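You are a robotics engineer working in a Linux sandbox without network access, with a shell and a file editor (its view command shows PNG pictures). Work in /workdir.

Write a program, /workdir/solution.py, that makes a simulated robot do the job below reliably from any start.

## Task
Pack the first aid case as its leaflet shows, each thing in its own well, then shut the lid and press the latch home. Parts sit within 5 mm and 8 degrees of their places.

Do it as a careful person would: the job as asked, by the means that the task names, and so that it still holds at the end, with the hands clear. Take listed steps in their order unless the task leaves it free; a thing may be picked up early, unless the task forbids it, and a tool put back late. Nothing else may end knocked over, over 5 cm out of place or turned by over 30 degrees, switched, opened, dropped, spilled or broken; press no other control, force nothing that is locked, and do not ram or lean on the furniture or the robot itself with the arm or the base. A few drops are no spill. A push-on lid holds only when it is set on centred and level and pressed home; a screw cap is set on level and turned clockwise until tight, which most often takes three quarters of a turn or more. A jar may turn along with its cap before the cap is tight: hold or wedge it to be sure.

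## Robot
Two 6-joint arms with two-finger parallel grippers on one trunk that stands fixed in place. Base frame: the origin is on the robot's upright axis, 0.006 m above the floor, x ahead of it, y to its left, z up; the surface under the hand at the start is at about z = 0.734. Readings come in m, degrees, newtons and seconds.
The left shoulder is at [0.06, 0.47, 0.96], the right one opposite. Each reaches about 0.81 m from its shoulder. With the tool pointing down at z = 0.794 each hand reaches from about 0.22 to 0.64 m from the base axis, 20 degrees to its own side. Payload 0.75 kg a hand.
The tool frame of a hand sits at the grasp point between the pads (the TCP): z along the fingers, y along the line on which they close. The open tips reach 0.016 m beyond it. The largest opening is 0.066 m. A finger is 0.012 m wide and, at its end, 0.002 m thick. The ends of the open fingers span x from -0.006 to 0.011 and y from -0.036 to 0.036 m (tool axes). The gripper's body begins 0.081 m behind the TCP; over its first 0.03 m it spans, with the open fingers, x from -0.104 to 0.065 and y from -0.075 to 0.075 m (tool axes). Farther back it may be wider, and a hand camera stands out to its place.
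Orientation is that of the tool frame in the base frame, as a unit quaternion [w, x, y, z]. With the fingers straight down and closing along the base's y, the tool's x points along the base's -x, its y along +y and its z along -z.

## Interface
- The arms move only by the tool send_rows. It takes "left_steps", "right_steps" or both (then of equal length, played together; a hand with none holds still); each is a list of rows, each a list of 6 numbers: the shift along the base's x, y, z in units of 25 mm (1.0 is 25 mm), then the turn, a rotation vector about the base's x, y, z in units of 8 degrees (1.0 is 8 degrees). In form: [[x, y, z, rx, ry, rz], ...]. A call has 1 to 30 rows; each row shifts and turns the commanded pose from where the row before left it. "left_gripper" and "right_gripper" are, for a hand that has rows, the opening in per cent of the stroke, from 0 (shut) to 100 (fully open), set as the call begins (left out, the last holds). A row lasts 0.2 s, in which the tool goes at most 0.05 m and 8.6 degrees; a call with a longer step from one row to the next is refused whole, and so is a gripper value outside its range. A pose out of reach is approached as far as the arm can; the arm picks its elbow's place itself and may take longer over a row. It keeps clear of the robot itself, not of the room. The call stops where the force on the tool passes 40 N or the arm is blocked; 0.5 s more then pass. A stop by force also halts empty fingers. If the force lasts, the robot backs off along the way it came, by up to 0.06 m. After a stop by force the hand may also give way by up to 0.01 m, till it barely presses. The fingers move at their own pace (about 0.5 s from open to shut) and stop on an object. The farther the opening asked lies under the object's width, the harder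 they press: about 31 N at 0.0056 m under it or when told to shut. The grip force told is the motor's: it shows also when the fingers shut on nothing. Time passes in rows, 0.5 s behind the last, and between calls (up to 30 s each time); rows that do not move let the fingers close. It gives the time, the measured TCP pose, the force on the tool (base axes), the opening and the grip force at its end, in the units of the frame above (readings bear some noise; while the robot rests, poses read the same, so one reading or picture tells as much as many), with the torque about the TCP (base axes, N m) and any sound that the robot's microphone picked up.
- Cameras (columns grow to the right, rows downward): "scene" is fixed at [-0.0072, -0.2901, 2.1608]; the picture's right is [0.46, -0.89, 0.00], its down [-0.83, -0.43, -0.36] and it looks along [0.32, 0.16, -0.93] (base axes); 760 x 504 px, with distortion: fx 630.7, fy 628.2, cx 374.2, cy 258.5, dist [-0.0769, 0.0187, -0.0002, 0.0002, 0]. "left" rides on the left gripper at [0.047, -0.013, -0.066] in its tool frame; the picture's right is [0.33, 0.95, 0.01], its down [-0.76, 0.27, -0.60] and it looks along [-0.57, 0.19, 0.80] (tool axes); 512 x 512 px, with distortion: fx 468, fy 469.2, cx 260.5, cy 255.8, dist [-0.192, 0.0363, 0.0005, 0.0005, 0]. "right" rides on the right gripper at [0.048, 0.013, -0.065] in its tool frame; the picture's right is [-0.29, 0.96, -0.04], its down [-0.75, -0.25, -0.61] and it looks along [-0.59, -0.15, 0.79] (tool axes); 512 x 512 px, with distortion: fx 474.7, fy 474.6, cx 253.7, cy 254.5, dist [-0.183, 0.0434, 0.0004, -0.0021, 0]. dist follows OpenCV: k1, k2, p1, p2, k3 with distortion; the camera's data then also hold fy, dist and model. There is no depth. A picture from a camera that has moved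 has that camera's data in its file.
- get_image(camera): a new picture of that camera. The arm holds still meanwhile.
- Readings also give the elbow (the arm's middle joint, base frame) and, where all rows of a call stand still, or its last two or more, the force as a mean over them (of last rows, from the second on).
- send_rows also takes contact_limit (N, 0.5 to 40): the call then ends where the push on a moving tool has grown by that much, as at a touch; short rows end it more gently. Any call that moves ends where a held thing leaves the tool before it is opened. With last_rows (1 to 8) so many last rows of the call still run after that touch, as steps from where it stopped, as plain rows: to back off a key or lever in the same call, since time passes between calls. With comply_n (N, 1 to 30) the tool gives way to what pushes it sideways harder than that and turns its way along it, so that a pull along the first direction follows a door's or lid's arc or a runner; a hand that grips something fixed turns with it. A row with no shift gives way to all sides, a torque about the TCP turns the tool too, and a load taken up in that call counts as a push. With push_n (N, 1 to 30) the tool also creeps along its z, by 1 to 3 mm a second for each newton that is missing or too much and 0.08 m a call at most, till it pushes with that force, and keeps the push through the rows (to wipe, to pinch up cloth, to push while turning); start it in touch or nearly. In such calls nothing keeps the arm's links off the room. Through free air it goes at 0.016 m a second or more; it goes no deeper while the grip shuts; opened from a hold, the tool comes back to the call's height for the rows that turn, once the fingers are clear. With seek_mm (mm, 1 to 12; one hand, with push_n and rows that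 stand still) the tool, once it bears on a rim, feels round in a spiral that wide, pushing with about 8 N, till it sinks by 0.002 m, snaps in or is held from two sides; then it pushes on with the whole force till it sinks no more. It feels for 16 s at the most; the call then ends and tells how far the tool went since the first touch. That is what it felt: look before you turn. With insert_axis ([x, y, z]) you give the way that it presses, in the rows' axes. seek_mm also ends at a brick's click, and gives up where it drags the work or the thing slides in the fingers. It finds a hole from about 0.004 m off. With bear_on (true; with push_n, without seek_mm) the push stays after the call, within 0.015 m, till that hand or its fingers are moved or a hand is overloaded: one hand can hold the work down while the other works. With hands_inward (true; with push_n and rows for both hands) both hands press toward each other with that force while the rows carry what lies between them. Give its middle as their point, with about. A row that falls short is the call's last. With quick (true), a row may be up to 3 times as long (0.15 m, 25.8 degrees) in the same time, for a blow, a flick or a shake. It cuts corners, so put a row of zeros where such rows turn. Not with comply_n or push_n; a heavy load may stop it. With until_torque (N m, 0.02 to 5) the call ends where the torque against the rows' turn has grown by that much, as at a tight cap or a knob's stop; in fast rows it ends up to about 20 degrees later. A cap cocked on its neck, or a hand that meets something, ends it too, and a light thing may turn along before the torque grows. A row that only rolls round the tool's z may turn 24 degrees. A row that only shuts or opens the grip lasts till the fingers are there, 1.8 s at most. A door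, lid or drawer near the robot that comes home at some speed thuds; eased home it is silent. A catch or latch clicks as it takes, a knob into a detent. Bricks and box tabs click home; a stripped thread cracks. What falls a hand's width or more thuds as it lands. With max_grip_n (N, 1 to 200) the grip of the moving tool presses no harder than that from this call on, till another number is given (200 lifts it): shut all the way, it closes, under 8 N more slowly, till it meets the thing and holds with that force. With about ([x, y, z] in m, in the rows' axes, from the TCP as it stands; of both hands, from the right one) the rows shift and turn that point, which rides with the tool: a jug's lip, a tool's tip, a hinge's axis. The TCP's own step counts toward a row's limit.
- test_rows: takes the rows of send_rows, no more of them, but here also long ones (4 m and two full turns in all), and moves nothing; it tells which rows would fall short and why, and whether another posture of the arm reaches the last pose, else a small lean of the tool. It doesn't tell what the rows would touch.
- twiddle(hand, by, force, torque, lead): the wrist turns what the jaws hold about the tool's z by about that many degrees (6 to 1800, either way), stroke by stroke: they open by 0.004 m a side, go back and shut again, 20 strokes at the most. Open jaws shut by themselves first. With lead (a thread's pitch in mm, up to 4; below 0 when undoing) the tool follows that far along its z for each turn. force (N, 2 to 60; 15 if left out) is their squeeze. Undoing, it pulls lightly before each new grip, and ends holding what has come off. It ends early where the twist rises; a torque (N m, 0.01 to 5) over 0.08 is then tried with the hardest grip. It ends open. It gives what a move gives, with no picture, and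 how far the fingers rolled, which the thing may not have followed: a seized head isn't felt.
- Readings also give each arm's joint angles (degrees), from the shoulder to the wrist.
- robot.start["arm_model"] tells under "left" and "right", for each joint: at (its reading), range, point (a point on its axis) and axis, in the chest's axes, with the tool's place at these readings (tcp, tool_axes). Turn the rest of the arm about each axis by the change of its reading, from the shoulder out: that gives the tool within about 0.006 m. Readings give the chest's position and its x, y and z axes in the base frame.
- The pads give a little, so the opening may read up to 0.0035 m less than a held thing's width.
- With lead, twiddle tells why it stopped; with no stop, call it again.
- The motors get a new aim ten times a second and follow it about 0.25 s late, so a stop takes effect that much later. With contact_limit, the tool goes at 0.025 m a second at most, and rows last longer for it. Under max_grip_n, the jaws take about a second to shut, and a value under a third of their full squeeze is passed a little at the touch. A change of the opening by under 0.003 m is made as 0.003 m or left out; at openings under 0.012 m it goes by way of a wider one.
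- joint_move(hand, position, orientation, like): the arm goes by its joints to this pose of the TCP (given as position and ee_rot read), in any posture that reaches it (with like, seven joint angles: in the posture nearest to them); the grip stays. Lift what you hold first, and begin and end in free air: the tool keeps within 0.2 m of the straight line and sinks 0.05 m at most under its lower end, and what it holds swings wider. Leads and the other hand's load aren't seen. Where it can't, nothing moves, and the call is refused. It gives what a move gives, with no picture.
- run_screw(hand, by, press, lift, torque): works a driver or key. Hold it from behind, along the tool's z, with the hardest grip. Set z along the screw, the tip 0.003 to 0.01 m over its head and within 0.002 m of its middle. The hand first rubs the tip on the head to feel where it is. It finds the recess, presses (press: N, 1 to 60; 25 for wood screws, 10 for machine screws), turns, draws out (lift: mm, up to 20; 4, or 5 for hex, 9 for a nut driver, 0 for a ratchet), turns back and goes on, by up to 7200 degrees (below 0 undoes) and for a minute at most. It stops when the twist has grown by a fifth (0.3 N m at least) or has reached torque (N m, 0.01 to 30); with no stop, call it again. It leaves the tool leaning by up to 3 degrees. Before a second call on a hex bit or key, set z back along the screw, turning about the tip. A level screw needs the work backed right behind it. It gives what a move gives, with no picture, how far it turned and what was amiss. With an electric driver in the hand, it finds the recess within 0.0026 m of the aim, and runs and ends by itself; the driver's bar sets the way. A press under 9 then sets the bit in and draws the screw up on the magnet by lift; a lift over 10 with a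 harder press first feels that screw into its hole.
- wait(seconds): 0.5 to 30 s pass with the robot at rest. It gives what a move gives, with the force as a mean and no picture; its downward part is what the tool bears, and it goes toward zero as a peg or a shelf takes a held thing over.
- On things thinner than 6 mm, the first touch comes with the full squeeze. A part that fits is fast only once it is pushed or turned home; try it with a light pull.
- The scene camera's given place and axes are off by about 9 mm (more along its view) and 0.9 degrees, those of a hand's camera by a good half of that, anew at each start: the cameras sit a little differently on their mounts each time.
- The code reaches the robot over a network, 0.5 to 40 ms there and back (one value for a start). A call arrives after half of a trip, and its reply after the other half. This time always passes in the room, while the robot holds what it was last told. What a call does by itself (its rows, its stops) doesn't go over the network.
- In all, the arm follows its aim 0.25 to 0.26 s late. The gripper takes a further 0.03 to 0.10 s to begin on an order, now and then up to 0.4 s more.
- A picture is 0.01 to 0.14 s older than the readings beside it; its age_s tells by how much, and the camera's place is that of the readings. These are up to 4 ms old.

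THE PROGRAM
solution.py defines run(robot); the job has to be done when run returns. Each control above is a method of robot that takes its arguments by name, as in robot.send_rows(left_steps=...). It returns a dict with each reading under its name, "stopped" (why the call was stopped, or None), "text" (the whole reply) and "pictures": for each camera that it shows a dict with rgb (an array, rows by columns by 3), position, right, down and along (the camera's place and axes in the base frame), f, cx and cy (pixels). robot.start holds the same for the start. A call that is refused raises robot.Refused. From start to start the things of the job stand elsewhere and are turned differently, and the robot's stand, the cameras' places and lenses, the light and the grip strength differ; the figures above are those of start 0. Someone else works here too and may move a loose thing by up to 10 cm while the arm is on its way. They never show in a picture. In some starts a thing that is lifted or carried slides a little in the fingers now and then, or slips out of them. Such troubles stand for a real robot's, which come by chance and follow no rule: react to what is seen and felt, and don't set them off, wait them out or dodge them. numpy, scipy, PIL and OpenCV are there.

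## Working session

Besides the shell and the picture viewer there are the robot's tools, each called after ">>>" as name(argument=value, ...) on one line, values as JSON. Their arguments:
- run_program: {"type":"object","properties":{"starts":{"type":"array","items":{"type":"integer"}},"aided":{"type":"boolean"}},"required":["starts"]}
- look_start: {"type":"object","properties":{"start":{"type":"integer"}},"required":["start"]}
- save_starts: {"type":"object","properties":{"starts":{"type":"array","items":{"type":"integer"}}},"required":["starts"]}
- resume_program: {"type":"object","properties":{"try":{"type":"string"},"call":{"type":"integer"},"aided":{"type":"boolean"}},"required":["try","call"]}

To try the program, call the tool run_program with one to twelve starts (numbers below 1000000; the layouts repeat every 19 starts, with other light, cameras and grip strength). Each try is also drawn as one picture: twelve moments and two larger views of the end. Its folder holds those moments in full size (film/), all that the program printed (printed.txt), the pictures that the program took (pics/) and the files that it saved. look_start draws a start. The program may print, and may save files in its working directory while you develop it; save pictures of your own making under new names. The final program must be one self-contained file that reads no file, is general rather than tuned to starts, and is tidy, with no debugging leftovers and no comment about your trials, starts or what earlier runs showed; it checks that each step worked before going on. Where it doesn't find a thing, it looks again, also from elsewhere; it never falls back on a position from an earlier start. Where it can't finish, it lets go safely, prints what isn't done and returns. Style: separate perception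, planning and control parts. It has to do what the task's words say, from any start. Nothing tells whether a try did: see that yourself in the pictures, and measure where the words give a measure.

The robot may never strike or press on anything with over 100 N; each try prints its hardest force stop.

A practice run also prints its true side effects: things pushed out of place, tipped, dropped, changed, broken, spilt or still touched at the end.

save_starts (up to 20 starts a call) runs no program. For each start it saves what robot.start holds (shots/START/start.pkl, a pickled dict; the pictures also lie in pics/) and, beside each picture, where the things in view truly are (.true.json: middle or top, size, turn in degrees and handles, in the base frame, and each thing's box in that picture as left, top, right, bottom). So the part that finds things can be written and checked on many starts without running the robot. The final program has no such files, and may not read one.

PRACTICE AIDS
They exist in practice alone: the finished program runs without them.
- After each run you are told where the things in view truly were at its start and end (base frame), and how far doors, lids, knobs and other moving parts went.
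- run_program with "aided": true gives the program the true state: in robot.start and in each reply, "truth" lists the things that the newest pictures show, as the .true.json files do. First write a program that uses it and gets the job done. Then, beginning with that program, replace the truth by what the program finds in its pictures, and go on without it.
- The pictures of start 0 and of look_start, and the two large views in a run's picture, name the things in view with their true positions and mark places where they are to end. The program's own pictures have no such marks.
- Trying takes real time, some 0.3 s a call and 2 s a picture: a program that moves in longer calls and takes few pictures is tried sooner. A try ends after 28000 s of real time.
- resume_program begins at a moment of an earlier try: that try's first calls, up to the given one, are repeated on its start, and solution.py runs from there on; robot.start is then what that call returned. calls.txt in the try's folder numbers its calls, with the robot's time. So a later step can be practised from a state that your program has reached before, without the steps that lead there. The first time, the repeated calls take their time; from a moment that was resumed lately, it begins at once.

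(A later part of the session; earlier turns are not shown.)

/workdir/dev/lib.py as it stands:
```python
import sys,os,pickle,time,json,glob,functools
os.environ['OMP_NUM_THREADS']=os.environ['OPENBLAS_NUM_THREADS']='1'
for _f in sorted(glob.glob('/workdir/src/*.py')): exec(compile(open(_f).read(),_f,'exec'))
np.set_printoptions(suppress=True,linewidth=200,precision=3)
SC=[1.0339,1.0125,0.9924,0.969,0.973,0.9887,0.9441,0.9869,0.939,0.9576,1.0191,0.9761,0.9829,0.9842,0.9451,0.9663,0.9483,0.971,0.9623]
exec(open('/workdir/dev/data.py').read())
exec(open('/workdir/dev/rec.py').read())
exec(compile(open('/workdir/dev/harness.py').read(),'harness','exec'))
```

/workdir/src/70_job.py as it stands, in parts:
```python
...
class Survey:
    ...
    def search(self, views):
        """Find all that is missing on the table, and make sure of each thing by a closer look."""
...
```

```bash
cd /workdir && sed -n 685,760p runs/044_start218/log.txt | cut -c1-150; sed -n 917,990p runs/044_start218/log.txt | cut -c1-150
```

```text
[521] MOVE tray l seat c3 grip (19.4 -21.0 23.1 | -119.3 -119.3 -15.7) cpu 325
[524] PIC l pick seize
[524]    case sc 0.81 col 0.97 sh 0.10 n 97 sur 1.3
[524]    tray sc 0.82 col 1.00 sh 1.00 n 600 sur 1.0
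[525]  grip l 26.3 -> 25.8 0.0 
[526]  move l seize by -25.0 2.6 -128.3 miss 0.8 0.7 -0.7 | 0.1 0.2 0.1 F [-4.  9.  3.] w 0.0258  
[527]  move l seize by -0.8 -0.7 -19.3 miss 0.6 0.2 0.8 | -0.2 -0.2 -0.2 F [1. 0. 4.] w 0.0258  
[528] PIC l pick seize
[528]    tray sc 0.58 col 0.98 sh 0.39 n 273 sur 1.5
[529]  move l settle by -0.9 0.6 -26.4 miss -0.7 -1.5 1.5 | -0.4 -0.1 0.1 F [ 2. -5.  3.] w 0.0258  
[530]  move l settle by 0.7 1.5 -1.5 miss 0.5 0.2 1.0 | 0.1 -0.1 0.1 F [ 1. -1.  2.] w 0.0258  
[531]  grip l 0.0 -> 1.9 26.2 
[532]  move l withdraw by -4.4 -4.4 29.3 miss -0.4 1.1 -1.3 | 0.3 0.2 -0.0 F [-0.  2. -7.] w 0.0019  
[533] PIC l place inspect_load
[533]    tray sc 0.65 col 1.00 sh 0.18 n 99 sur 1.2
[533]  load shift (0.8 -0.3 -0.6 | -0.2 2.7 0.4)
[535]  move l place by 50.3 226.2 88.3 miss 0.8 1.2 -2.3 | -0.1 0.2 0.1 F [  9. -15.  -3.] w 0.0019  
[536] PIC l measure_load inspect_load
[536]    tray sc 0.58 col 1.00 sh 0.17 n 94 sur 1.7
[536]  load shift (0.5 -0.1 -0.1 | -0.2 2.3 -0.2)
[536]  witness shift 0.0 0.0 0.0 | 0.0 0.0 0.0
[537]  move l place by -0.3 -1.1 2.4 miss -0.6 1.7 -2.9 | 0.0 0.3 0.2 F [-5.  6. -5.] w 0.0019  
[538] PIC l measure_load inspect_load
[538]    tray sc 0.62 col 1.00 sh 0.15 n 88 sur 2.1
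[538]  load shift (-0.3 -0.1 -0.1 | 0.8 -2.0 0.2)
[538]  witness shift 0.0 0.0 0.0 | 0.0 0.0 0.0
[539]  move l place by -0.1 -1.7 2.6 miss -0.7 0.1 0.1 | -0.2 0.2 -0.1 F [  9. -13.  -3.] w 0.0019  
[540] PIC l measure_load inspect_load
[540]    tray sc 0.53 col 1.00 sh 0.17 n 96 sur 0.9
[540]  load shift (0.3 -0.1 -0.5 | -0.1 0.7 0.1)
[540]  witness shift 0.0 0.0 0.0 | 0.0 0.0 0.0
[541]  move l place by 4.1 1.5 -14.1 miss 0.6 0.1 2.0 | -0.4 -0.2 -0.0 F [ 1. -3.  4.] w 0.0019  
[542]  move l place by -0.2 0.1 -8.0 miss -0.2 0.1 -0.8 | -0.1 0.1 -0.0 F [ 1. -2.  3.] w 0.0019  
[543] PIC l measure_load inspect_load
[543]    tray sc 0.60 col 1.00 sh 0.16 n 92 sur 0.7
[543]  load shift (0.2 -0.1 -0.2 | -0.1 0.6 -0.2)
[545] PIC r measure_load witness
[545]    case sc 0.70 col 0.98 sh 0.52 n 143 sur 2.4
[545]    tray sc 0.31 col 0.96 sh 0.90 n 409 sur 4.5
[545]  witness shift 0.3 -0.4 0.3 | -1.2 0.1 -0.1
[546]  move l lower by -0.2 0.0 -20.1 miss 1.4 -1.0 3.0 | 0.1 -0.4 -0.2 F [ 1. -1.  6.] w 0.0019  
[547] PIC l lower inspect_load
[547]    tray sc 0.58 col 1.00 sh 0.16 n 95 sur 1.3
[547]  load shift (-0.4 -0.1 0.4 | -0.2 -0.5 0.3)
[548]  move l lower by -1.2 1.0 -18.6 miss 2.4 -3.4 11.2 | -0.6 -0.8 -0.0 F [ 0.  0. 20.] w 0.0027  
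[548]  release at 4.5 0.6 11.1 1.0 tilt 12.9
[549]  grip l 18.3 -> 18.6 0.0 
[551]  move l let_go by 0.5 1.0 25.0 miss 0.0 0.6 -2.8 | 0.3 -0.1 0.1 F [-1.  1. -8.] w 0.0186  
[552]  move l withdraw by -0.0 0.0 20.0 miss 0.4 0.3 -0.8 | 0.0 -0.1 0.1 F [ 0. -0. -8.] w 0.0186  
[553]  grip l 66.0 -> 65.7 0.1 
[555] PIC l carry_out verify_seat
[555]    tray sc 0.53 col 1.00 sh 0.99 n 600 sur 1.7
[555]    suppose 1 0.51 3.5 0.6 -1.1 0.7
[555]    suppose 1 0.53 3.9 -1.3 -1.2 1.0
[555]    tray sc 0.54 col 1.00 sh 1.00 n 600 sur 3.2
[555] DONE tray l seat c3 [2.0 -0.5 -0.8 / 0.7] TRUE tray 5,-1,7/7! ''
[555] MOVE short r seat c18 grip (-4.4 -3.3 -7.0 | 63.9 34.3 154.4) cpu 330
[559] PIC r pick seize
[559]    short sc 0.55 col 0.99 sh 1.00 n 160 sur 0.6
[560]  grip r 66.0 -> 65.7 0.0 
[561]  move r seize by 33.6 9.7 -50.5 miss -0.4 0.7 0.2 | 0.3 -0.1 0.3 F [-19. -15.   3.] w 0.0657  
[562]  move r seize by -10.2 9.9 -26.2 miss 1.9 2.1 5.8 | 0.5 -0.5 0.1 F [4. 2. 5.] w 0.0657  
[563] PIC r pick seize
[563]    short sc 0.57 col 0.99 sh 1.00 n 134 sur 1.4
[564]  move r settle by -14.4 -5.5 -27.0 miss -1.2 -1.3 -1.0 | 0.0 0.2 0.1 F [17. 15. -8.] w 0.0657  
[565]  move r settle by 1.2 1.3 1.0 miss -1.2 1.2 -2.6 | -0.4 0.0 0.3 F [-14. -14.   5.] w 0.0657  
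[566]  move r settle by 1.2 -1.2 2.6 miss -0.1 -0.2 -1.7 | 0.2 0.3 -0.4 F [16. 16. -9.] w 0.0657  
[567]  grip r 0.0 -> 12.5 2.0 
[568]  move r withdraw by 14.1 -14.1 34.6 miss -0.5 -0.6 -1.2 | -0.2 -0.2 -0.1 F [13. 11. -8.] w 0.0125  
[569] PIC r place inspect_load
[569]    short sc 0.33 col 0.91 sh 0.78 n 70 sur 2.1
[569]  load shift (-1.8 2.3 -0.1 | 0.3 2.2 -0.7)
[570]  move r place by -270.0 168.3 80.9 miss -0.9 -1.3 0.4 | -0.3 0.1 0.0 F [ -6. -16.   1.] w 0.0125  
[571] PIC r measure_load inspect_load
[571]    tray sc 0.48 col 0.97 sh 0.37 n 223 sur 4.9
[571]    short sc 0.33 col 0.93 sh 0.80 n 67 sur 0.9
[663] PIC l close inspect
[663]    case sc 0.67 col 0.92 sh 0.29 n 375 sur 0.8
[663]    latch sc 0.21 col 0.53 sh 1.00 n 274 sur 2.2
[663]    latch sc 0.20 col 0.52 sh 1.00 n 274 sur 0.9
[663]    latch sc 0.20 col 0.52 sh 1.00 n 274 sur 2.2
[663]    latch sc 0.24 col 0.62 sh 1.00 n 274 sur 2.3
[663]    latch sc 0.30 col 0.84 sh 1.00 n 274 sur 3.0
[663]    latch sc 0.30 col 0.84 sh 1.00 n 274 sur 1.1
[663]    latch sc 0.61 col 0.94 sh 1.00 n 274 sur 3.7
[663]    latch sc 0.61 col 0.95 sh 1.00 n 274 sur 1.7
[663]    latch sc 0.45 col 0.85 sh 1.00 n 173 sur 1.4
[664]  grip l 66.0 -> 66.1 0.1 
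[665]  move l approach by -18.5 49.8 -92.0 miss 0.9 -1.2 1.7 | -0.3 0.1 0.2 F [13. -4. -1.] w 0.0661  
[666] PIC l shut_lid approach
[666]    case sc 0.77 col 0.90 sh 0.06 n 124 sur 0.7
[667]  move l approach by -14.8 -10.1 -37.7 miss 0.0 -1.1 0.5 | -0.1 -0.0 0.0 F [2. 0. 6.] w 0.0661  
[671]  move l close by -181.7 -113.2 -97.2 miss -1.3 -0.0 0.1 | 0.2 0.3 -0.1 F [-3. 15.  2.] w 0.0661  
[672]  move l shut_lid by -29.4 53.3 0.4 miss 0.6 -1.0 1.1 | 0.0 0.0 0.0 F [  3. -11.  -6.] w 0.0661  
[673]  move l withdraw by 12.5 0.0 58.7 miss -0.3 -0.3 1.2 | 0.2 -0.2 -0.1 F [-1.  1. -8.] w 0.0661  
[676] PIC l close inspect
[676]    case sc 0.50 col 0.68 sh 0.15 n 190 sur 1.0
[676]    latch sc 0.38 col 0.84 sh 1.00 n 274 sur 2.8
[676]    latch sc 0.41 col 0.92 sh 1.00 n 274 sur 3.8
[676]    latch sc 0.40 col 0.95 sh 1.00 n 274 sur 2.5
[676]    latch sc 0.40 col 0.96 sh 1.00 n 274 sur 1.4
[676]    latch sc 0.77 col 1.00 sh 1.00 n 274 sur 5.0
[676]    latch sc 0.77 col 1.00 sh 1.00 n 274 sur 3.6
[676]    latch sc 0.77 col 1.00 sh 1.00 n 274 sur 1.7
[676]    latch sc 0.77 col 1.00 sh 1.00 n 274 sur 0.8
[676]    latch sc 0.76 col 1.00 sh 1.00 n 274 sur 1.8
[677]  grip l 0.0 -> 0.0 20.4 
[678]  move l approach by 83.8 -0.5 3.6 miss -0.7 1.0 0.2 | 0.2 -0.1 -0.0 F [-11.  11.  -2.] w 0.0  
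[679] PIC l press_latch approach
[679]    case sc 0.44 col 0.77 sh 0.08 n 252 sur 1.1
[680]  move l approach by 0.9 -0.4 -30.6 miss -0.8 -0.3 2.3 | 0.0 0.0 -0.0 F [ 2. -3.  5.] w 0.0  
[681]  move l press_latch by 0.8 0.4 -16.7 miss 1.6 0.3 0.7 | 0.0 0.0 -0.1 F [ 3. -2.  8.] w 0.0  
[687]  grip r 0.0 -> 0.0 20.7 
[689]  move r approach by -22.0 427.2 -299.2 miss -0.2 -0.3 -0.5 | -0.2 -0.1 -0.2 F [ -3. -10.   1.] w 0.0  
[690] PIC r press_latch approach
[690]    case sc 0.32 col 1.00 sh 0.08 n 33 sur 1.1
[691]  move r approach by 4.8 5.2 -28.2 miss 0.7 0.3 0.5 | 0.1 0.1 -0.1 F [-3. -8.  4.] w 0.0  
[692]  move r close by 15.6 8.7 -31.3 miss -0.4 -1.3 0.3 | -0.0 0.1 0.2 F [ -4. -11.   4.] w 0.0  
[696]  move r press_latch by -8.2 -11.8 4.8 miss 0.3 0.8 2.0 | 0.3 0.2 0.1 F [ 4. 12. -7.] w 0.0  
[697]  move r withdraw by -7.1 -7.1 17.3 miss 0.6 -0.6 1.8 | 0.2 -0.1 0.2 F [ 5. 12. -6.] w 0.0  
[698]  move l press_latch by -3.9 2.1 14.9 miss 0.0 -0.5 -0.9 | -0.0 0.1 -0.1 F [ 2. -1. -6.] w 0.0  
[699]  move l withdraw by 0.0 0.0 20.0 miss -0.2 -0.0 -1.1 | 0.0 -0.0 -0.0 F [ 0.  1. -6.] w 0.0  
[702]  grip l 66.0 -> 65.7 0.1 
[705] PIC l close inspect
[705]    case sc 0.58 col 0.93 sh 0.18 n 153 sur 0.6
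[705]    latch sc 0.74 col 0.91 sh 1.00 n 274 sur 1.8
[705]    latch sc 0.74 col 0.91 sh 1.00 n 274 sur 2.6
[705]    latch sc 0.73 col 0.91 sh 1.00 n 274 sur 4.0
[705]    latch sc 0.24 col 0.45 sh 1.00 n 273 sur 3.2
[705]    latch sc 0.09 col 0.25 sh 0.85 n 247 sur 1.5
[705]    latch sc 0.17 col 0.26 sh 0.86 n 248 sur 1.8
[705]    latch sc 0.14 col 0.27 sh 0.88 n 247 sur 2.3
[705]    latch sc 0.13 col 0.27 sh 0.89 n 251 sur 2.4
[705]    latch sc 0.29 col 0.60 sh 0.40 n 90 sur 1.8
[707] END
```

```bash
cd /workdir && cat src/20_things.py
```

```text
@dataclass
class Grasps:
    """Tool poses in a thing's frame, with the width gripped and how poor a hold each gives."""
    poses: np.ndarray
    widths: np.ndarray
    costs: np.ndarray

    @classmethod
    def around(cls, shape, contacts, tilts, backs=(0,)):
        """From contacts (frame with y across the jaws, width, cost), tilted about that y.

        With `backs` the contact comes that much nearer to the fingertips than the pads' middle.
        """
        rows = [(frame @ turn(1, tilt * DEG) @ DOWN @ shift(*-PAD - back * MM * Z), width * MM, cost + 0.08 * back)
                for frame, width, cost in contacts for tilt in tilts for back in backs]
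        poses, widths, costs = (np.array(column) for column in zip(*rows))
        points = carry(inverse(poses), shape.edges[::3, :3])
        behind = points[..., 2] < np.where(points[..., 0] > 0.03, -0.05, -0.064)
        clear = ~np.any(behind & (points[..., 0] < 0.07) & (points[..., 0] > -0.03), 1)
        for number in np.flatnonzero(clear):
            tips = [finger_points(side, widths[number] + 8 * MM, np.arange(-24, 17, 4)) for side in (-1, 1)]
            tips = carry(poses[number], np.reshape(tips, (-1, 3)))
            clear[number] = block_distance(tips[:, None] - shape.blocks[:, :3], shape.blocks[:, 3:]).min() > 3 * MM
        return cls(poses[clear], widths[clear], costs[clear])


@dataclass(eq=False)
class Kind:
    name: str
    shape: Shape
    rests: list = field(default_factory=lambda: [np.eye(4)])  # on a level top, the usual one first
    symmetry: np.ndarray = field(default_factory=lambda: np.eye(4)[None])
    grasps: Grasps = None
    squeeze: float = 20.0
    release: float = 5 * MM  # how far over its width they must open to let it go
    round: bool = False
    soft: bool = False
    dented: Shape = None  # how it looks once it has been gripped

    @property
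    def proof(self):
        """The share of its edges that must show to tell it for sure; white things have nothing else."""
        return {TRAY: 0.55, WHITE_CARTON: 0.45, CASE: 0.5}.get(self, 0.28)


def carton(name, size, colour):
    x, y, z = np.array(size) / 2
    shape = Shape(2.0).box((-x, x), (-y, y), (-z, z), colour).finish()
    contacts = []
    for facing, width, length in ((turn(2, np.pi / 2), 2 * x, y), (np.eye(4), 2 * y, x)):
        for along in np.linspace(10 - length, length - 10, 1 + 2 * int(length / 18)) if width < 55 else ():
            for depth, cost in ((2, 1.0), (7, 0.3), (14, 0.0)):
                contacts.append((facing @ shift(along * MM, 0, (z - depth) * MM), width,
                                 cost + (along / 40) ** 2 + (width > 48)))
    rests = [shift(z=z * MM), shift(z=x * MM) @ turn(1, np.pi / 2), shift(z=y * MM) @ turn(0, np.pi / 2)]
    return Kind(name, shape, rests, turn(2, np.array([0, np.pi])),
                Grasps.around(shape, contacts, np.arange(-70, 71, 5)), squeeze=8.0)


def cylinder(name, profile, posts, holds, backs=(0,), lies=False, either_end=False, facets=10, **traits):
    """A round thing; `posts` enclose it, `holds` are heights to grip at, with width and cost.

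    It may be put down rolled by a multiple of `facets` degrees.
    """
    shape = Shape(2.0).lathe(profile)
    for radius, heights in posts:
        shape.post(0, 0, radius, heights)
    shape.finish()
    rests = [shift(z=shape.half[2]), shift(z=(posts[0][0] - 1.2 * lies) * MM) @ turn(1, np.pi / 2)]
    symmetry = turn(2, np.arange(0, 360, facets) * DEG)
    if either_end:
        symmetry = np.concatenate([symmetry, DOWN @ symmetry])
    contacts = [(shift(z=height * MM) @ turn(2, roll * DEG), width, cost)
                for height, width, cost in holds for roll in range(0, facets, 10)]
    return Kind(name, shape, rests[::-1] if lies else rests, symmetry,
                Grasps.around(shape, contacts, np.arange(-112.5, 113, 7.5), backs), round=True, **traits)


def bottle(name, colour):
    profile = [(0, -58.6, colour, 0), (21.9, -58.6, colour, 1), (22, -29.9, colour, 0), (22.5, -29.9, GREY, 1),
               (22.5, 16, GREY, 1), (22, 16, colour, 0), (22, 20, colour, 0), (18.9, 33, colour, 0),
               (12.2, 40.5, colour, 0), (12, 42, colour, 0), (14.2, 42, WHITE, 1), (14.2, 57, WHITE, 0),
               (13.1, 58.8, WHITE, 1), (0, 58.8, WHITE, 0)]
    return cylinder(name, profile, [(22.2, (-58.6, 30)), (14.2, (30, 58.6))], [(50, 28.4, 0.0), (5, 44.4, 1.0)])


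def roll_profile(waist, radius, half):
    upper = [(waist + 0.8, 13.8, WHITE, 1), (waist, 13.8, BEIGE, 0), (radius, half - 2.1, BEIGE, 0),
             (radius - 2.1, half, BEIGE, 1), (0, half, BEIGE, 0)]
    return [(r, -z, BEIGE, sharp) for r, z, _, sharp in upper[::-1]] + upper


def bandage(name, radius, half, holds, backs, **traits):
    return cylinder(name, roll_profile(radius, radius, half), [(radius, (-half, half))],
                    [(height, 2 * radius, cost) for height, cost in holds],
                    backs, lies=True, either_end=True, soft=True, squeeze=2.0, **traits)


def pot():
    profile = [(0, -22.2, RED, 0), (20.5, -22.2, RED, 1), (20.5, -11.1, RED, 0), (21, -11.1, GREY, 1),
               (21, 8, GREY, 1), (21.1, 20.6, RED, 0), (19.9, 22.1, RED, 1), (0, 22.1, RED, 0)]
    return cylinder("red balm pot", profile, [(20.7, (-22.2, 22.2))], [(20, 41.4, 0.8), (15, 41.4, 0.0), (5, 41.4, 0.2)])


def reel():
    profile = [(9.3, -12.3, RED, 0), (10.0, -13.3, RED, 1), (19.2, -13.3, RED, 1), (19.2, -11.7, RED, 0), (19.2, 11.7, GREY, 0),
               (19.2, 13.3, RED, 1), (10.0, 13.3, RED, 1), (9.3, 12.3, RED, 0), (9.3, -12.3, GREY, 0)]
    return cylinder("plaster tape reel", profile, [(19.2, (-13.3, 13.3))], [(9, 38.4, 0.3), (4, 38.4, 0.0)], (0, 5), either_end=True)


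def tray():
    shape = Shape().tub(59.6, 76.9, 27.6, 3, LILAC).box((19.1, 21.5), (-74.4, 74.4), (3, 27.6), LILAC)
    shape.box((-57.1, 19.1), (-1.2, 1.2), (3, 25.6), LILAC)
    peg = [(7.9, 3, LILAC, 1), (7.9, 17.2, LILAC, 1), (4.9, 21.1, LILAC, 1), (0, 21.1, LILAC, 0)]
    for side in (-1, 1):
        shape.box((21.5, 57.1), (35.1 * side - 1.2, 35.1 * side + 1.2), (3, 23.6), LILAC)
        shape.lathe(peg, -19.7, 37.6 * side).post(-19.7, 37.6 * side, 7.9, (3, 21.1))
    contacts = [(shift(x * MM, 0, 19 * MM), WALL, abs(x) / 15) for x in (0, -12, -24)]
    contacts += [(shift(20.3 * MM, y * MM, 19 * MM) @ turn(2, np.pi / 2), WALL, 1.5) for y in (-18, 18)]
    contacts += [(frame @ turn(2, np.pi), width, cost) for frame, width, cost in contacts]
    return Kind("lift out tray", shape.finish(), squeeze=200.0,
                grasps=Grasps.around(shape, contacts, np.arange(-55, 56, 5)))


def case():
    shape = Shape().tub(133, 81.1, RIM, FLOOR, WHITE).box((-7.75, -5.1), (-78.7, 78.7), (FLOOR, 76.1), WHITE)
    for ys in ((-78.7, -73.9), (73.9, 78.7)):
        shape.faces((-130, -7.8), ys, (58.7, LEDGE), WHITE)
        shape.block((-130, -7.8), ys, (58.7, LEDGE)).outline((-130, -7.8), ys, LEDGE)
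    wells = [(16.75, y, 20, 20, 47.7, BEIGE) for y in (-51.35, 0, 51.35)]
    wells += [(57.3, 0, 19.5, 41.7, 37.6, YELLOW), (-36.6, 32.6, 19.45, 30.3, 18.7, PURPLE),
              (-91.8, 0, 27.35, 58.9, 18.7, GREY)]
    for x, y, a, b, top, colour in wells:
        shape.walls((x - a, x + a), (y - b, y + b), (FLOOR, top), 3.2, colour)
        shape.frame((x - a, x + a), (y - b, y + b), (FLOOR, top))
        for z in (FLOOR, top - 1.6):
            shape.outline((x - a + 3.2, x + a - 3.2), (y - b + 3.2, y + b - 3.2), z)
    rings = [(103.75, 39.5, 26.3, 42.7, BLUE), (103.75, -39.5, 26.3, 42.7, BROWN), (-36.6, -34.6, 25, 18.7, RED)]
    for x, y, r, top, colour in rings:
        profile = [(r, FLOOR, colour, 1), (r, top, colour, 1), (r - 1.5, top, colour, 0),
                   (r - 2.9, top - 2, colour, 1), (r - 2.9, FLOOR, colour, 1)]
        shape.lathe(profile, x, y).post(x, y, r, (FLOOR, top), 2.9)
    contacts = [(shift(-6.4 * MM, y * MM, 66 * MM) @ turn(2, np.pi / 2), abs(y) / 50) for y in (-40, 0, 40)]
    contacts += [(shift(x * MM, -79.9 * MM, 85 * MM), 1 + abs(x) / 80) for x in (-80, -40, 20, 60)]
    contacts += [(shift(x * MM, y * MM, 82 * MM) @ turn(2, np.pi / 2), 2.0) for x in (-131.8, 131.8) for y in (-40, 0)]
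    contacts = [(frame @ turn(2, flip), WALL, cost) for frame, cost in contacts for flip in (0, np.pi)]
    return Kind("first aid case", shape.finish(), [shift(z=2.5 * MM)], squeeze=200.0,
                grasps=Grasps.around(shape, contacts, np.arange(-60, 61, 10)))


def latch():
    shape = Shape(1.5).box((-38, 38), (-5.8, -3.2), (-34, 3.1), GREEN)
    shape.faces((-38, 38), (-3.2, 3), (-3, 3), GREEN)
    for a, b in ((11.6, 4.2), (4.2, 11.6)):
        shape.faces((-a, a), (-6, -5.8), (-13.2 - b, -13.2 + b), WHITE)
    arm = np.array([(0, 0, 11.6), (4.2, 0, 11.6), (4.2, 0, 4.2), (11.6, 0, 4.2), (11.6, 0, 0)])
    for mirror, k in itertools.product(itertools.product((-1, 1), (1,), (-1, 1)), range(4)):
        shape.line(*arm[k:k + 2] * mirror + (0, -6, -13.2))
    return Kind("latch", shape.finish())


FLOOR, LEDGE, RIM = 4.0, 61.6, 93.05
HINGE, LATCH_PIVOT = shift(0, 83.6 * MM, 95.5 * MM), shift(0, -169.3 * MM, 10.8 * MM)
LID = Shape().box((-133, 133), (-165, -2.5), (-2.5, 41), WHITE).block((-56, 56), (-92, -35), (41, 56)).finish()
LATCH_FACE = np.array([0, -5.8, -27]) * MM  # where the latch is pressed
CASE_BULK = Shape().box((-133, 133), (-88, 88), (-2, RIM), WHITE).finish()
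CASE, LATCH, TRAY, POT, REEL = case(), latch(), tray(), pot(), reel()
WHITE_CARTON = carton("white dressing carton", (45.4, 108.5, 35.5), WHITE)
PURPLE_CARTON = carton("purple lozenge carton", (29.6, 51.3, 49.3), PURPLE)
YELLOW_CARTON = carton("yellow plaster carton", (29.6, 73.9, 76.9), YELLOW)
SALINE, ANTISEPTIC = bottle("small saline bottle", (150, 190, 225)), bottle("small antiseptic bottle", BROWN)
LONG_BANDAGE = bandage("long crepe bandage", 14.9, 49.3, [(39, 0.4), (32, 0.1), (22, 0.0)], (0, 4), release=2 * MM)
SHORT_BANDAGE = bandage("short crepe bandage", 13.9, 29.6, [(0, 0.0), (10, 12.0), (20, 16.0)], (3,), facets=180,
                        release=-5 * MM, dented=Shape(2.0).lathe(roll_profile(9.8, 13.9, 29.6)).post(0, 0, 13.9, (-29.6, 29.6)).finish())


@dataclass(eq=False)
class Seat:
    """Where a thing belongs in its holder, and the ways in which it may be let go there."""
    kind: Kind
    holder: Kind
    foot: tuple  # the middle of its underside
    depth: float  # how far its well or peg guides it
    leans: tuple = ()  # degrees that it may still lean when let go
    gaps: tuple = (0,)  # how far above the bottom it may be let go
    fall: float = 0.1  # the cost of each mm of that
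    rest: int = 0
    facing: float = 0.0
    play: tuple = (1, 1, 0.7, 1, 1, 2)  # mm and degrees

    @property
    def pose(self):
        return shift(*np.array(self.foot) * MM) @ turn(2, self.facing) @ self.kind.rests[self.rest]

    def takes(self, pose, ideal):
        """Whether a thing at this pose can only be in the seat."""
        miss = (pose - ideal)[:3, 3] / MM
        return (np.hypot(*miss[:2]) < 2 + 2.5 * self.play[0] and abs(miss[2]) < 2.5 + 0.15 * self.depth
                and twist(self.kind, pose, ideal) < (3 + 2 * max(self.play[3:])) * DEG)

    def releases(self):
        """Poses in the holder and their costs."""
        tips = [(0, 0)] + list(itertools.product(self.leans, np.arange(0, 360, 45 if self.kind.round else 90)))
        foot, rows = shift(*np.array(self.foot) * MM), []
        for (lean, towards), gap in itertools.product(tips, self.gaps):
            tip = turn(2, towards * DEG) @ turn(1, lean * DEG) @ turn(2, -towards * DEG)
            pose = foot @ tip @ inverse(foot) @ self.pose
            sunk = [carry(p, self.kind.shape.edges[:, :3])[:, 2].min() for p in (self.pose, pose)]
            rows.append((shift(z=gap * MM + sunk[0] - sunk[1]) @ pose, 0.2 * lean + self.fall * (gap - self.gaps[0])))
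        return (np.array(column) for column in zip(*rows))


# The leaflet's steps in their order; within a step the order is free.
STEPS = (
    [Seat(WHITE_CARTON, CASE, (-91.8, 0, FLOOR), 14.7, (4, 8, 12), (0, 8, 17, 26, 35)),
     Seat(PURPLE_CARTON, CASE, (-36.6, 32.6, FLOOR), 14.7, (4, 8), (0, 8, 17, 26)),
     Seat(POT, CASE, (-36.6, -34.6, FLOOR), 14.7, (4, 8), (0, 8, 17, 26))],
    [Seat(YELLOW_CARTON, CASE, (57.3, 0, FLOOR), 33.6, (3,), (2, 10, 18))],
    [Seat(LONG_BANDAGE, CASE, (16.75, y, FLOOR), 43.7, (), (5, 13, 24), rest=1, play=(2.2, 2.2, 1, 3, 3, 2))
     for y in (51.35, 0, -51.35)],
    [Seat(SALINE, CASE, (103.75, 39.5, FLOOR), 38.7, (), (1, 10)),
     Seat(ANTISEPTIC, CASE, (103.75, -39.5, FLOOR), 38.7, (), (1, 10))],
    [Seat(TRAY, CASE, (-69.2, 0, LEDGE), RIM - LEDGE)],
    [Seat(SHORT_BANDAGE, TRAY, (39.3, 0, 3), 24.6, (6,), (9, 12, 15, 18, 22, 26), fall=0.35, facing=np.pi / 2,
          play=(3, 3, 1, 1, 1, 4)),
     *(Seat(REEL, TRAY, (-19.7, y, 3), 18.1, (), (1, 6, 12)) for y in (37.6, -37.6))],
)
TRAY_SEAT = STEPS[4][0]
SEATS = [seat for step in STEPS for seat in step]
DESK = np.array([0.35, 0.6])  # half the table's top


def lid_pose(angle):
    return HINGE @ turn(0, -np.asarray(angle))


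def latch_pose(lid, angle):
    return lid_pose(lid) @ LATCH_PIVOT @ turn(0, -np.asarray(angle))


def cover_angles(pose):
    """How far lid and latch stand open, from the latch's pose in the case."""
    lid = wrap(heading(LATCH_PIVOT[1:3, 3]) - heading((pose - HINGE)[1:3, 3]))
    return lid, wrap(-heading(pose[1:3, 1]) - lid)


def leaflet_shape(width):
    """The leaflet's board; it leans back from its lower edge, which lies along y."""
    return Shape(8.0).box((0, 0.75 * width / MM), (-width / 2 / MM, width / 2 / MM), (-4, 0), PAPER).finish()


LEAFLET_LEAN = turn(1, -62 * DEG)
```

```bash
cd /workdir && python3 dev/show.py -s512 044_start218 545:tray 547:tray 555:tray 2>&1 | tail -3; ls runs/044_start218 runs/044_start218/film
```

```text
runs/044_start218:
calls.txt
ck
film
film.png
log.txt
pics
printed.txt
rec.pkl
solution.py

runs/044_start218/film:
00_0s.png
01_49s.png
02_93s.png
03_140s.png
04_238s.png
05_357s.png
06_611s.png
07_855s.png
08_1126s.png
09_1314s.png
10_1540s.png
11_1728s.png
```

View /workdir/tmp/show.png

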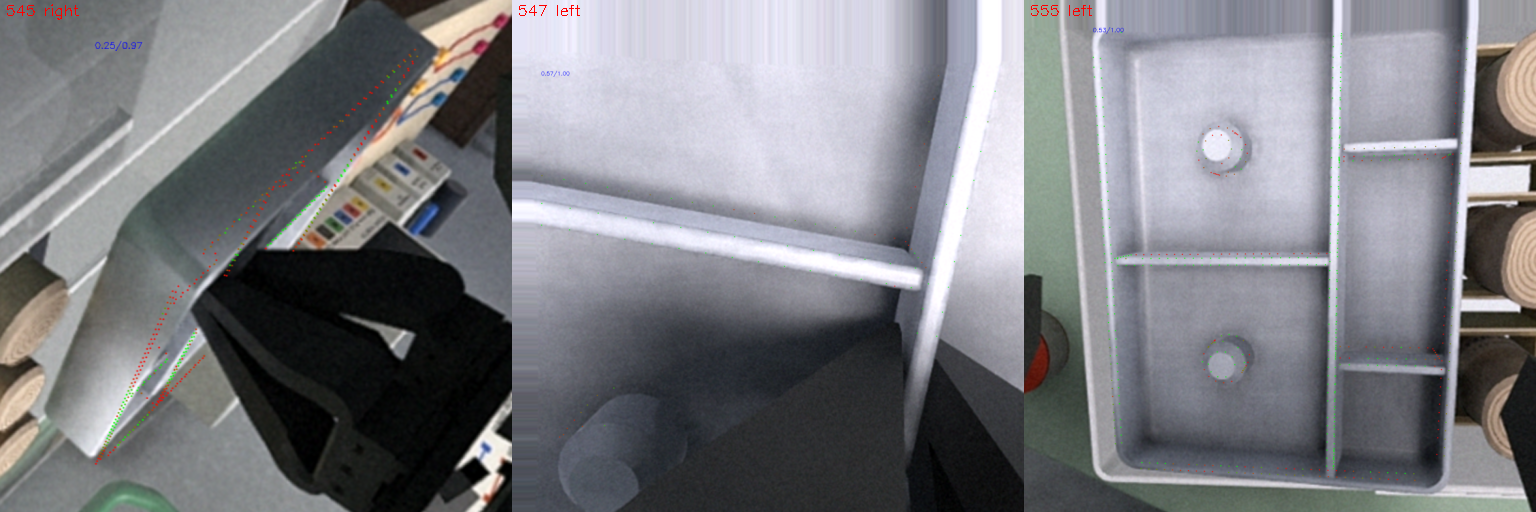

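```bash
cd /workdir && cat > dev/t_lower.py <<'E'
import glob,re,collections
R=collections.defaultdict(list)
for f in sorted(glob.glob('runs/0[3-9]*/log.txt')):
    cur=None; last=None
    for l in open(f):
        if ' MOVE ' in l: cur=l.split()[2]+l.split()[4]; last=None
        m=re.search(r'move . lower by .* miss (\S+) (\S+) (\S+) .*F \[(.*)\]',l)
        if m: last=(float(m[3]),float(m[4].split()[-1]))
        if 'release at' in l and last: rel=last
        if ' DONE ' in l and 'TRUE' in l and last and 'seat' in cur: R[cur].append((rel,'!' in l,f[5:17]))
for k,v in R.items():
    v.sort(); print(k,len(v),' '.join(f'{a[0]:.0f}/{a[1]:.0f}'+'!'*b for a,b,c in v[:2]+v[len(v)//2:len(v)//2+1]+v[-9:]))
E
python3 dev/t_lower.py
```

```text
whiteseat 18 -4/3 -1/3 -0/5 -0/5 0/2 1/-4 1/-1 2/3 2/6 3/8 4/6 4/6
purplseat 18 -4/2 -1/-4 -0/5 -0/5 0/-6 0/-4 0/5 1/2 1/3 1/5 2/1 2/6
potseat 18 -2/-6 -2/1 -0/-5 -0/-5 -0/5 0/-6 0/-4 0/3 1/2 1/3 1/1 2/3
yelloseat 17 -3/3 -1/2 1/4 1/4 1/2 1/3 1/4 1/6 1/4 1/4 3/5 4/5
longseat 54 -3/6! -2/6 -0/3 2/4 2/4! 2/4! 2/4! 2/3 2/4! 2/6 2/4! 3/3!
saliseat 16 -2/4 -1/2 0/3 0/3 0/3 1/3 1/2 1/4 1/4 1/4 2/3 4/4
antiseat 16 -3/4 -1/3 0/3 0/3 0/3 0/3 0/4 1/3 2/4 2/4 2/4 4/4
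trayseat 16 1/10 1/5 2/7 2/7 2/7 2/6 2/7 2/5 2/5 3/4 3/8 11/20!
shortseat 17 -2/-4 -2/4 1/3 1/3 1/4 1/4! 1/5! 2/4 2/4 2/4 3/4! 3/5
reelseat 30 -2/4 -1/4 1/6 2/4 2/4 2/4 2/6 2/4 2/6 2/4 3/8! 6/12!
```

```bash
cd /workdir && cat src/60_control.py && sed -n '/^class Eyes/,/^class Finder/p' src/40_find.py
```

```text
# ==================================================================================================
# Control
# ==================================================================================================

FRICTION = np.array([0.15, 0.48, 0.3, 0.14, 0.17, 0.18]) * DEG  # how far an unloaded joint trails
DRAG = np.array([0, 0.066, 0.015, 0.03, 0.06, 0]) * DEG  # how much farther for each N m of weight
SAG = np.array([0, 0.145, 0.08, 0.56, 0.27, 0]) * DEG  # how far it sinks for each N m of weight


class Setback(Exception):
    """A step did not go as planned; the job takes stock and tries again."""

    def __init__(self, reason, gravity=1):
        super().__init__(reason)
        self.gravity = gravity


def lost(thing):
    thing.astray = True
    return Setback(f"the {thing.kind.name} is not where it should be")


class Arm:
    """Moves one arm along joint paths, leading it by what its weight and friction will take."""

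    def __init__(self, robot, world, hand):
        self.robot, self.world, self.hand = robot, world, hand
        self.reply = robot.start
        self.lead = np.zeros(6)
        self.command = self._command(world.stances[hand].q, self.lead)
        self.learning = 1.0
        self.gripped = None  # the width at which the jaws shut

    def _command(self, q, lead):
        weight = weight_torques(self.hand, q)
        return tool_pose(self.hand, q - SAG * weight + (FRICTION + DRAG * np.abs(weight)) * lead)

    def _send(self, poses, **options):
        poses = np.concatenate([[self.command], poses])
        moves = np.diff(poses[:, :3, 3], axis=0) / 0.025
        turns = to_step(poses[1:] @ inverse(poses[:-1]))[:, 3:] / (8 * DEG)
        rows = np.c_[moves, turns].tolist()
        for first in range(0, len(rows), 30):
            self.reply = self.robot.send_rows(**{f"{self.hand}_steps": rows[first:first + 30]}, **options)
            for hand in HANDS:
                self.world.move(hand, read_joints(self.reply, hand), self.reply[f"{hand}_width"])
            if self.reply["stopped"] or "out of reach" in self.reply["text"]:
                raise self._halt(self.reply["stopped"] or "a pose is out of reach")
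        self.command = poses[-1]

    def _halt(self, reason):
        self.command, self.learning = self._command(self.world.stances[self.hand].q, self.lead), 1.0
        return Setback(reason)

    def follow(self, legs, pace=0.04, learning=0.2, **options):
        """Go along legs (arrays of true joint angles), easing in and out of each.

        With `learning`, that share of the miss at the end is made up for in all later moves.
        """
        rows, here = [], self.world.stances[self.hand].q
        state = self.world.state
        for leg in legs:
            way = np.vstack([here, leg - self.world.zero(self.hand) - state[DRIFT[self.hand]]])
            way[1:] += np.clip((way[1:] - here) / (0.2 * DEG) + self.world.stances[self.hand].sense, -1, 1) * state[PLAY[self.hand]]
            rows += self._rows(way, pace)
            here = way[-1]
        self._send(self._limit([self.command] + rows), **options)
        miss = read_tool(self.reply, self.hand)[:3, 3] - tool_pose(self.hand, here)[:3, 3]
        if not learning:
            return
        if np.linalg.norm(miss) > 0.04:
            raise self._halt("the arm has not followed")
        if np.linalg.norm(miss) > 0.008 and self.learning < 0.4:
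            self.learning = 0.6
        else:
            error = to_step(inverse(tool_pose(self.hand, here)) @ read_tool(self.reply, self.hand)) * [0, 0, 0, 1, 1, 1]
            gain, self.learning = max(learning, self.learning), self.learning / (1 + self.learning)
            self.command = shift(*gain * miss) @ self.command @ to_pose(gain * error)

    def _rows(self, way, pace):
        tools = tool_pose(self.hand, way)
        turning = np.linalg.norm(to_step(inverse(tools[:-1]) @ tools[1:])[:, 3:], axis=1)
        marks = np.r_[0, np.cumsum(np.maximum(travel(way[1:], way[:-1]) / pace, turning / (7 * DEG)) + 1e-6)]
        count = int(marks[-1]) + 3
        speed = np.minimum(np.minimum(np.arange(1, count + 1) / 2, np.arange(count, 0, -1) / 3), 1)
        at = np.r_[0, np.cumsum(speed)] / speed.sum() * marks[-1]
        q = np.stack([np.interp(at, marks, column) for column in way.T], 1)
        leads = []
        for change in np.diff(q, axis=0):
            self.lead = np.clip(0.5 * self.lead + change * count / (0.08 * DEG), -1, 1)
            leads.append(self.lead)
        return list(self._command(q, np.array(leads[:1] + leads)))

    @staticmethod
    def _limit(poses):
        """The poses after the first, with more put in wherever a row would be too long."""
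        result = []
        for a, b in zip(poses, poses[1:]):
            step = to_step(inverse(a) @ b)
            count = 1 + int(max(np.linalg.norm(step[:3]) / 0.049, np.linalg.norm(step[3:]) / (8.4 * DEG)))
            result += list(a @ to_pose(np.arange(1, count + 1)[:, None] / count * step))
        return result

    def bear(self, way, force, give):
        """Press ever harder one way: up to that force, till something clicks or till it gives too far."""
        start, felt = self.world.tool(self.hand), np.array(self.reply[f"{self.hand}_force"])
        for _ in np.arange(0, DEEPEST, 4 * MM):
            gone = (self.world.tool(self.hand) - start)[:3, 3] @ way
            if self.heard("click") or gone > give or (felt - self.reply[f"{self.hand}_force"]) @ way > force:
                break
            self._send([shift(*4 * MM * way) @ self.command])

    def heard(self, sound):
        return sound in self.reply["text"]

    def grip(self, opening, squeeze=None):
        options = {f"{self.hand}_gripper": float(np.clip(100 * opening / STROKE, 0, 100))}
        if squeeze:
            options["max_grip_n"] = squeeze
        self.gripped = STROKE if squeeze else None
        self._send([self.command], **options)
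        self.gripped = self.world.stances[self.hand].opening if squeeze else None
        return self.world.stances[self.hand].opening

    def holds(self):
        return self.gripped is not None and self.world.stances[self.hand].opening > max(self.gripped - 10 * MM, MM)

    def presses(self):
        return self.reply[f"{self.hand}_gripper_force"] > 0.7



class Eyes:
    """Takes pictures with the hands' cameras and checks in them what the world believes."""

    def __init__(self, robot, world):
        self.robot, self.world = robot, world
        self.tints = {hand: np.zeros((100, 100)) for hand in HANDS}
        self.gains = {hand: np.ones(3, np.float32) for hand in HANDS}

    def take(self, hand):
        world = self.world
        picture = Picture(self.robot.get_image(camera=hand)["pictures"][hand])
        picture.hide_fingers(world.mount(hand), world.stances[hand].opening)
        picture.gain = self.gains[hand]
        view = View(hand, picture, world.stances)
        if world.camera(view)[2, 3] > world.table + 0.33:
            self._balance(view)
        view.classes = classify(picture)
        return view

    def _balance(self, view):
        """Set the camera's colour gains so that the commonest tint on the table is the table's."""
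        picture, camera = view.picture, self.world.camera(view)
        pixels = np.argwhere(picture.valid[::8, ::8])[:, ::-1] * 8
        spots = on_plane(camera, picture.rays(pixels), self.world.table)
        bare = trace(self.world.solids(camera), picture.rays(pixels), Z)[2] < 0
        u, v = pixels[bare & (np.abs(spots[:, 0] - 0.43) < 0.17) & (np.abs(spots[:, 1] + 0.1) < 0.45)].T
        self.tints[view.hand] += np.histogram2d(*chroma(cv2.blur(picture.rgb, (7, 7))[v, u]).T, 100, [(-0.6, 0.4)] * 2)[0]
        counts = cv2.GaussianBlur(self.tints[view.hand], (0, 0), 2.5)
        if counts.sum() > 300:
            tint = np.array(np.unravel_index(counts.argmax(), counts.shape)) / 100 - 0.595
            self.gains[view.hand][[0, 2]] = np.exp(1.1 * (chroma(TABLE) - tint))

    def likeness(self, view, thing, pose):
        """The share of a thing, posed so in the camera, that is in view, and how well its colours agree."""
        shape, picture = self.world.looks(thing.kind), view.picture
        grid = np.mgrid[-0.9:1:0.3, -0.9:1:0.3, -0.9:1:0.3].reshape(3, -1).T
        points = carry(pose, shape.middle + grid * shape.half)
        rays = points / np.maximum(points[:, 2:], 1e-3)
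        depth, _, colour = shape.cast(inverse(pose)[:3, 3], rays @ pose[:3, :3])
        others = self.world.solids(self.world.camera(view), [thing], view.stances)
        seen = (depth < trace(others, rays, Z)[0]) & picture.shows(picture.project(points))
        u, v = view.cells(points[seen])
        agreement = view.classes[v, u, palette_odds(chroma(colour[seen])).argmax(1)] / 255
        rgb = picture.raw[2 * v, 2 * u]
        telling = np.where((rgb.min(-1) > 170) | (rgb.max(-1) < 80), np.maximum(agreement, 0.2), 1)  # glare and deep shade
        return seen.sum() / max(np.isfinite(depth).sum(), 1), agreement.sum() / max(telling.sum(), 1)

    def examine(self, view, thing):
        """The match of a thing in a view, or None if too little of it is in sight."""
        if self.likeness(view, thing, self.world.seen_from(view, thing))[0] < 0.06:
            return None
        match = self.world.match(view, thing)
        if match is None or match.count < 25:
            return None
        match.share, match.colour = self.likeness(view, thing, match.pose)
        if thing.kind.soft and match.colour > 0.75:  # a dent takes some of its edges away
            match.score += 0.4 * np.clip(0.5 - match.score, 0, match.score)
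        return match

    def confirm(self, view, thing):
        """Whether the view shows the thing where it is believed to be; None if it can't tell."""
        match = self.examine(view, thing)
        if match is None:
            return None
        mark = match.score * np.clip(match.colour / 0.6, 0.58, 1)
        if mark > (0.2 if thing.holder in HANDS or thing.kind.soft else 0.28) and match.surprise < 7:
            self.world.absorb(view, thing, match)
            return True
        return False if match.share > 0.3 else None

    def certain(self, view, thing):
        """Like `confirm`, but for a thing that may not be there at all."""
        match = self.examine(view, thing)
        if match is None or match.share < 0.6 or match.score < thing.kind.proof or match.score * match.colour < 0.22:
            return False
        self.world.absorb(view, thing, match)
        return True

    def suppose(self, views, thing, pose, spread):
        """How well the views show a thing near a pose in its holder, and where they put it there."""
        world = self.world
        with world.supposing():
            world.put(thing, world.pose(thing.holder) @ pose, spread, thing.holder)
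            marks = []
            for view in views + views[:-1]:
                world.forget_drift(view.hand)
                self.confirm(view, thing.holder)
                match = self.examine(view, thing)
                marks.append(match.score * min(match.colour / 0.7, 1) ** 2 if match else 0)
                if match:
                    world.absorb(view, thing, match)
            return np.mean(marks[-len(views):]), inverse(world.pose(thing.holder)) @ world.pose(thing)

    def in_sight(self, view, points):
        camera, world = self.world.camera(view), self.world
        local = carry(inverse(camera), points) / world.scale
        solids = world.solids(camera, (), view.stances)
        solids += [(shape, scaled(inverse(camera) @ pose, 1 / world.scale)) for shape, pose in world.covers()]
        clear = trace(solids, local / np.maximum(local[:, 2:], 1e-3), Z)[0] > local[:, 2] - 0.01
        return clear & view.picture.shows(view.picture.project(local)) & (local[:, 2] < 0.85)


class Finder:
```

```bash
cd /workdir && for f in runs/0[3-9]*/log.txt; do grep -B7 "DONE tray . seat" $f | grep -v "move\|grip\|PIC" | sed 's/\[[0-9]*\] *//; s/col [0-9.]* //; s/ n [0-9]*//; s/DONE.*TRUE//; s/suppose/S/' | tr '\n' '|' | cut -c1-220; echo; done | grep -v '^$'
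```

```text
tray sc 0.73 sh 0.96 sur 0.8|case sc 0.79 sh 0.10 sur 1.6|S 1 0.73 -0.7 0.2 0.2 0.4|S 1 0.73 -0.7 0.2 0.3 0.4|tray sc 0.73 sh 0.96 sur 0.9|DONE tray r seat c2 [-0.7 0.1 0.2 / 0.4] ''|
tray sc 0.76 sh 0.90 sur 0.4|case sc 0.79 sh 0.11 sur 0.7|S 1 0.76 -0.8 0.4 0.2 0.2|S 1 0.76 -0.9 0.4 0.3 0.3|tray sc 0.76 sh 0.90 sur 1.0|DONE tray r seat c1 [-0.8 0.4 0.2 / 0.2] ''|
tray sc 0.73 sh 0.44 sur 2.7|tray sc 0.11 sh 0.96 sur 4.0|DONE tray r seat c4 [119.2 221.4 -61.4 / 6.7] Setback('the lift out tray is not where it should be')|--|tray sc 0.80 sh 0.86 sur 0.5|case sc 0.73 sh 0.11 sur 2.0|
tray sc 0.76 sh 0.98 sur 0.3|tray sc 0.03 sh 0.37 sur 0.6|DONE tray r seat c1 [203.4 -200.8 -63.1 / 47.4] Setback('the lift out tray is not where it should be')|--|tray sc 0.81 sh 1.00 sur 0.4|case sc 0.69 sh 0.19 sur 0.
tray sc 0.77 sh 1.00 sur 0.5|case sc 0.68 sh 0.23 sur 0.8|S 1 0.77 0.2 -0.6 -0.0 0.5|S 1 0.77 0.3 -0.7 -0.0 0.7|tray sc 0.77 sh 1.00 sur 0.9| tray 1,-1,1/0 ''|
tray sc 0.75 sh 1.00 sur 0.5|case sc 0.65 sh 0.18 sur 0.9|S 1 0.75 0.0 -0.8 0.3 0.3|S 1 0.75 0.0 -0.9 0.4 0.3|tray sc 0.75 sh 1.00 sur 1.1| tray 0,-2,-0/1 ''|
tray sc 0.75 sh 1.00 sur 0.8|case sc 0.77 sh 0.11 sur 1.9|S 1 0.74 -0.9 1.0 -0.3 0.3|S 1 0.75 -1.0 1.2 -0.6 0.4|tray sc 0.74 sh 1.00 sur 1.7| tray -2,0,0/0 ''|
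tray sc 0.76 sh 0.88 sur 0.7|case sc 0.71 sh 0.20 sur 1.7|S 1 0.77 -0.5 -0.4 -0.1 0.2|S 1 0.77 -0.6 -0.5 -0.1 0.2|tray sc 0.76 sh 0.88 sur 0.7| tray 1,-1,1/0 ''|
tray sc 0.78 sh 1.00 sur 0.9|case sc 0.68 sh 0.19 sur 1.9|S 1 0.78 -0.9 -1.0 -0.3 0.5|S 1 0.78 -1.0 -1.1 -0.4 0.5|tray sc 0.78 sh 1.00 sur 1.5| tray -2,-1,-0/0 ''|
tray sc 0.80 sh 1.00 sur 0.6|case sc 0.74 sh 0.26 sur 1.4|S 1 0.80 -1.0 -0.2 0.1 0.4|S 1 0.80 -1.1 -0.2 0.2 0.5|tray sc 0.80 sh 1.00 sur 1.3| tray -1,-1,0/0 ''|
tray sc 0.80 sh 0.99 sur 0.7|case sc 0.76 sh 0.12 sur 0.9|S 1 0.80 -1.1 1.3 -0.2 0.6|S 1 0.80 -1.2 1.5 -0.3 0.6|tray sc 0.80 sh 0.99 sur 1.9| tray -1,0,1/0 ''|
tray sc 0.72 sh 1.00 sur 0.6|case sc 0.58 sh 0.12 sur 1.6|S 1 0.72 0.2 1.0 0.1 0.3|S 1 0.72 0.3 1.2 0.2 0.3|tray sc 0.72 sh 1.00 sur 1.3| tray 1,-0,-0/0 ''|
tray sc 0.68 sh 0.95 sur 0.6|case sc 0.66 sh 0.13 sur 1.1|S 1 0.68 -1.0 -0.5 -0.3 0.1|S 1 0.68 -1.1 -0.6 -0.4 0.1|tray sc 0.68 sh 0.95 sur 1.3| tray -1,-1,0/0 ''|
tray sc 0.74 sh 0.96 sur 0.7|case sc 0.73 sh 0.13 sur 1.7|S 1 0.74 0.6 0.4 0.4 0.1|S 1 0.74 0.7 0.5 0.7 0.2|tray sc 0.74 sh 0.96 sur 1.1| tray 0,-0,0/0 ''|
load shift (0.2 -0.3 -2.2 | 0.6 -3.5 0.1)|tray sc 0.15 sh 0.08 sur 1.4|tray sc 0.25 sh 0.11 sur 3.3|load shift (-4.7 0.2 11.4 | -1.1 -16.4 -0.3)|witness shift 0.0 0.0 0.0 | 0.0 0.0 0.0| tray 5,-6,50/4! Setback('the lift 
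tray sc 0.72 sh 0.94 sur 0.6|case sc 0.78 sh 0.08 sur 2.1|S 1 0.72 1.2 -0.3 0.1 0.2|S 1 0.72 1.4 -0.4 0.2 0.3|tray sc 0.72 sh 0.94 sur 1.1| tray 1,-1,1/0 ''|
tray sc 0.69 sh 1.00 sur 0.7|case sc 0.67 sh 0.15 sur 1.1|S 1 0.69 -1.1 -1.2 -0.1 0.5|S 1 0.69 -1.2 -1.5 -0.3 0.6|tray sc 0.69 sh 1.00 sur 1.8| tray -1,-2,0/0 ''|
tray sc 0.81 sh 1.00 sur 0.5|case sc 0.71 sh 0.16 sur 1.9|S 1 0.81 -0.3 0.5 0.1 0.3|S 1 0.81 -0.3 0.5 0.1 0.4|tray sc 0.81 sh 1.00 sur 0.8| tray -0,0,1/0 ''|
tray sc 0.67 sh 1.00 sur 0.3|case sc 0.76 sh 0.14 sur 1.2|S 1 0.67 -0.7 -0.4 0.2 0.3|S 1 0.68 -0.8 -0.4 0.2 0.3|tray sc 0.67 sh 1.00 sur 0.9| tray -1,-1,0/1 ''|
tray sc 0.53 sh 0.99 sur 1.7|S 1 0.51 3.5 0.6 -1.1 0.7|S 1 0.53 3.9 -1.3 -1.2 1.0|tray sc 0.54 sh 1.00 sur 3.2| tray 5,-1,7/7! ''|
```

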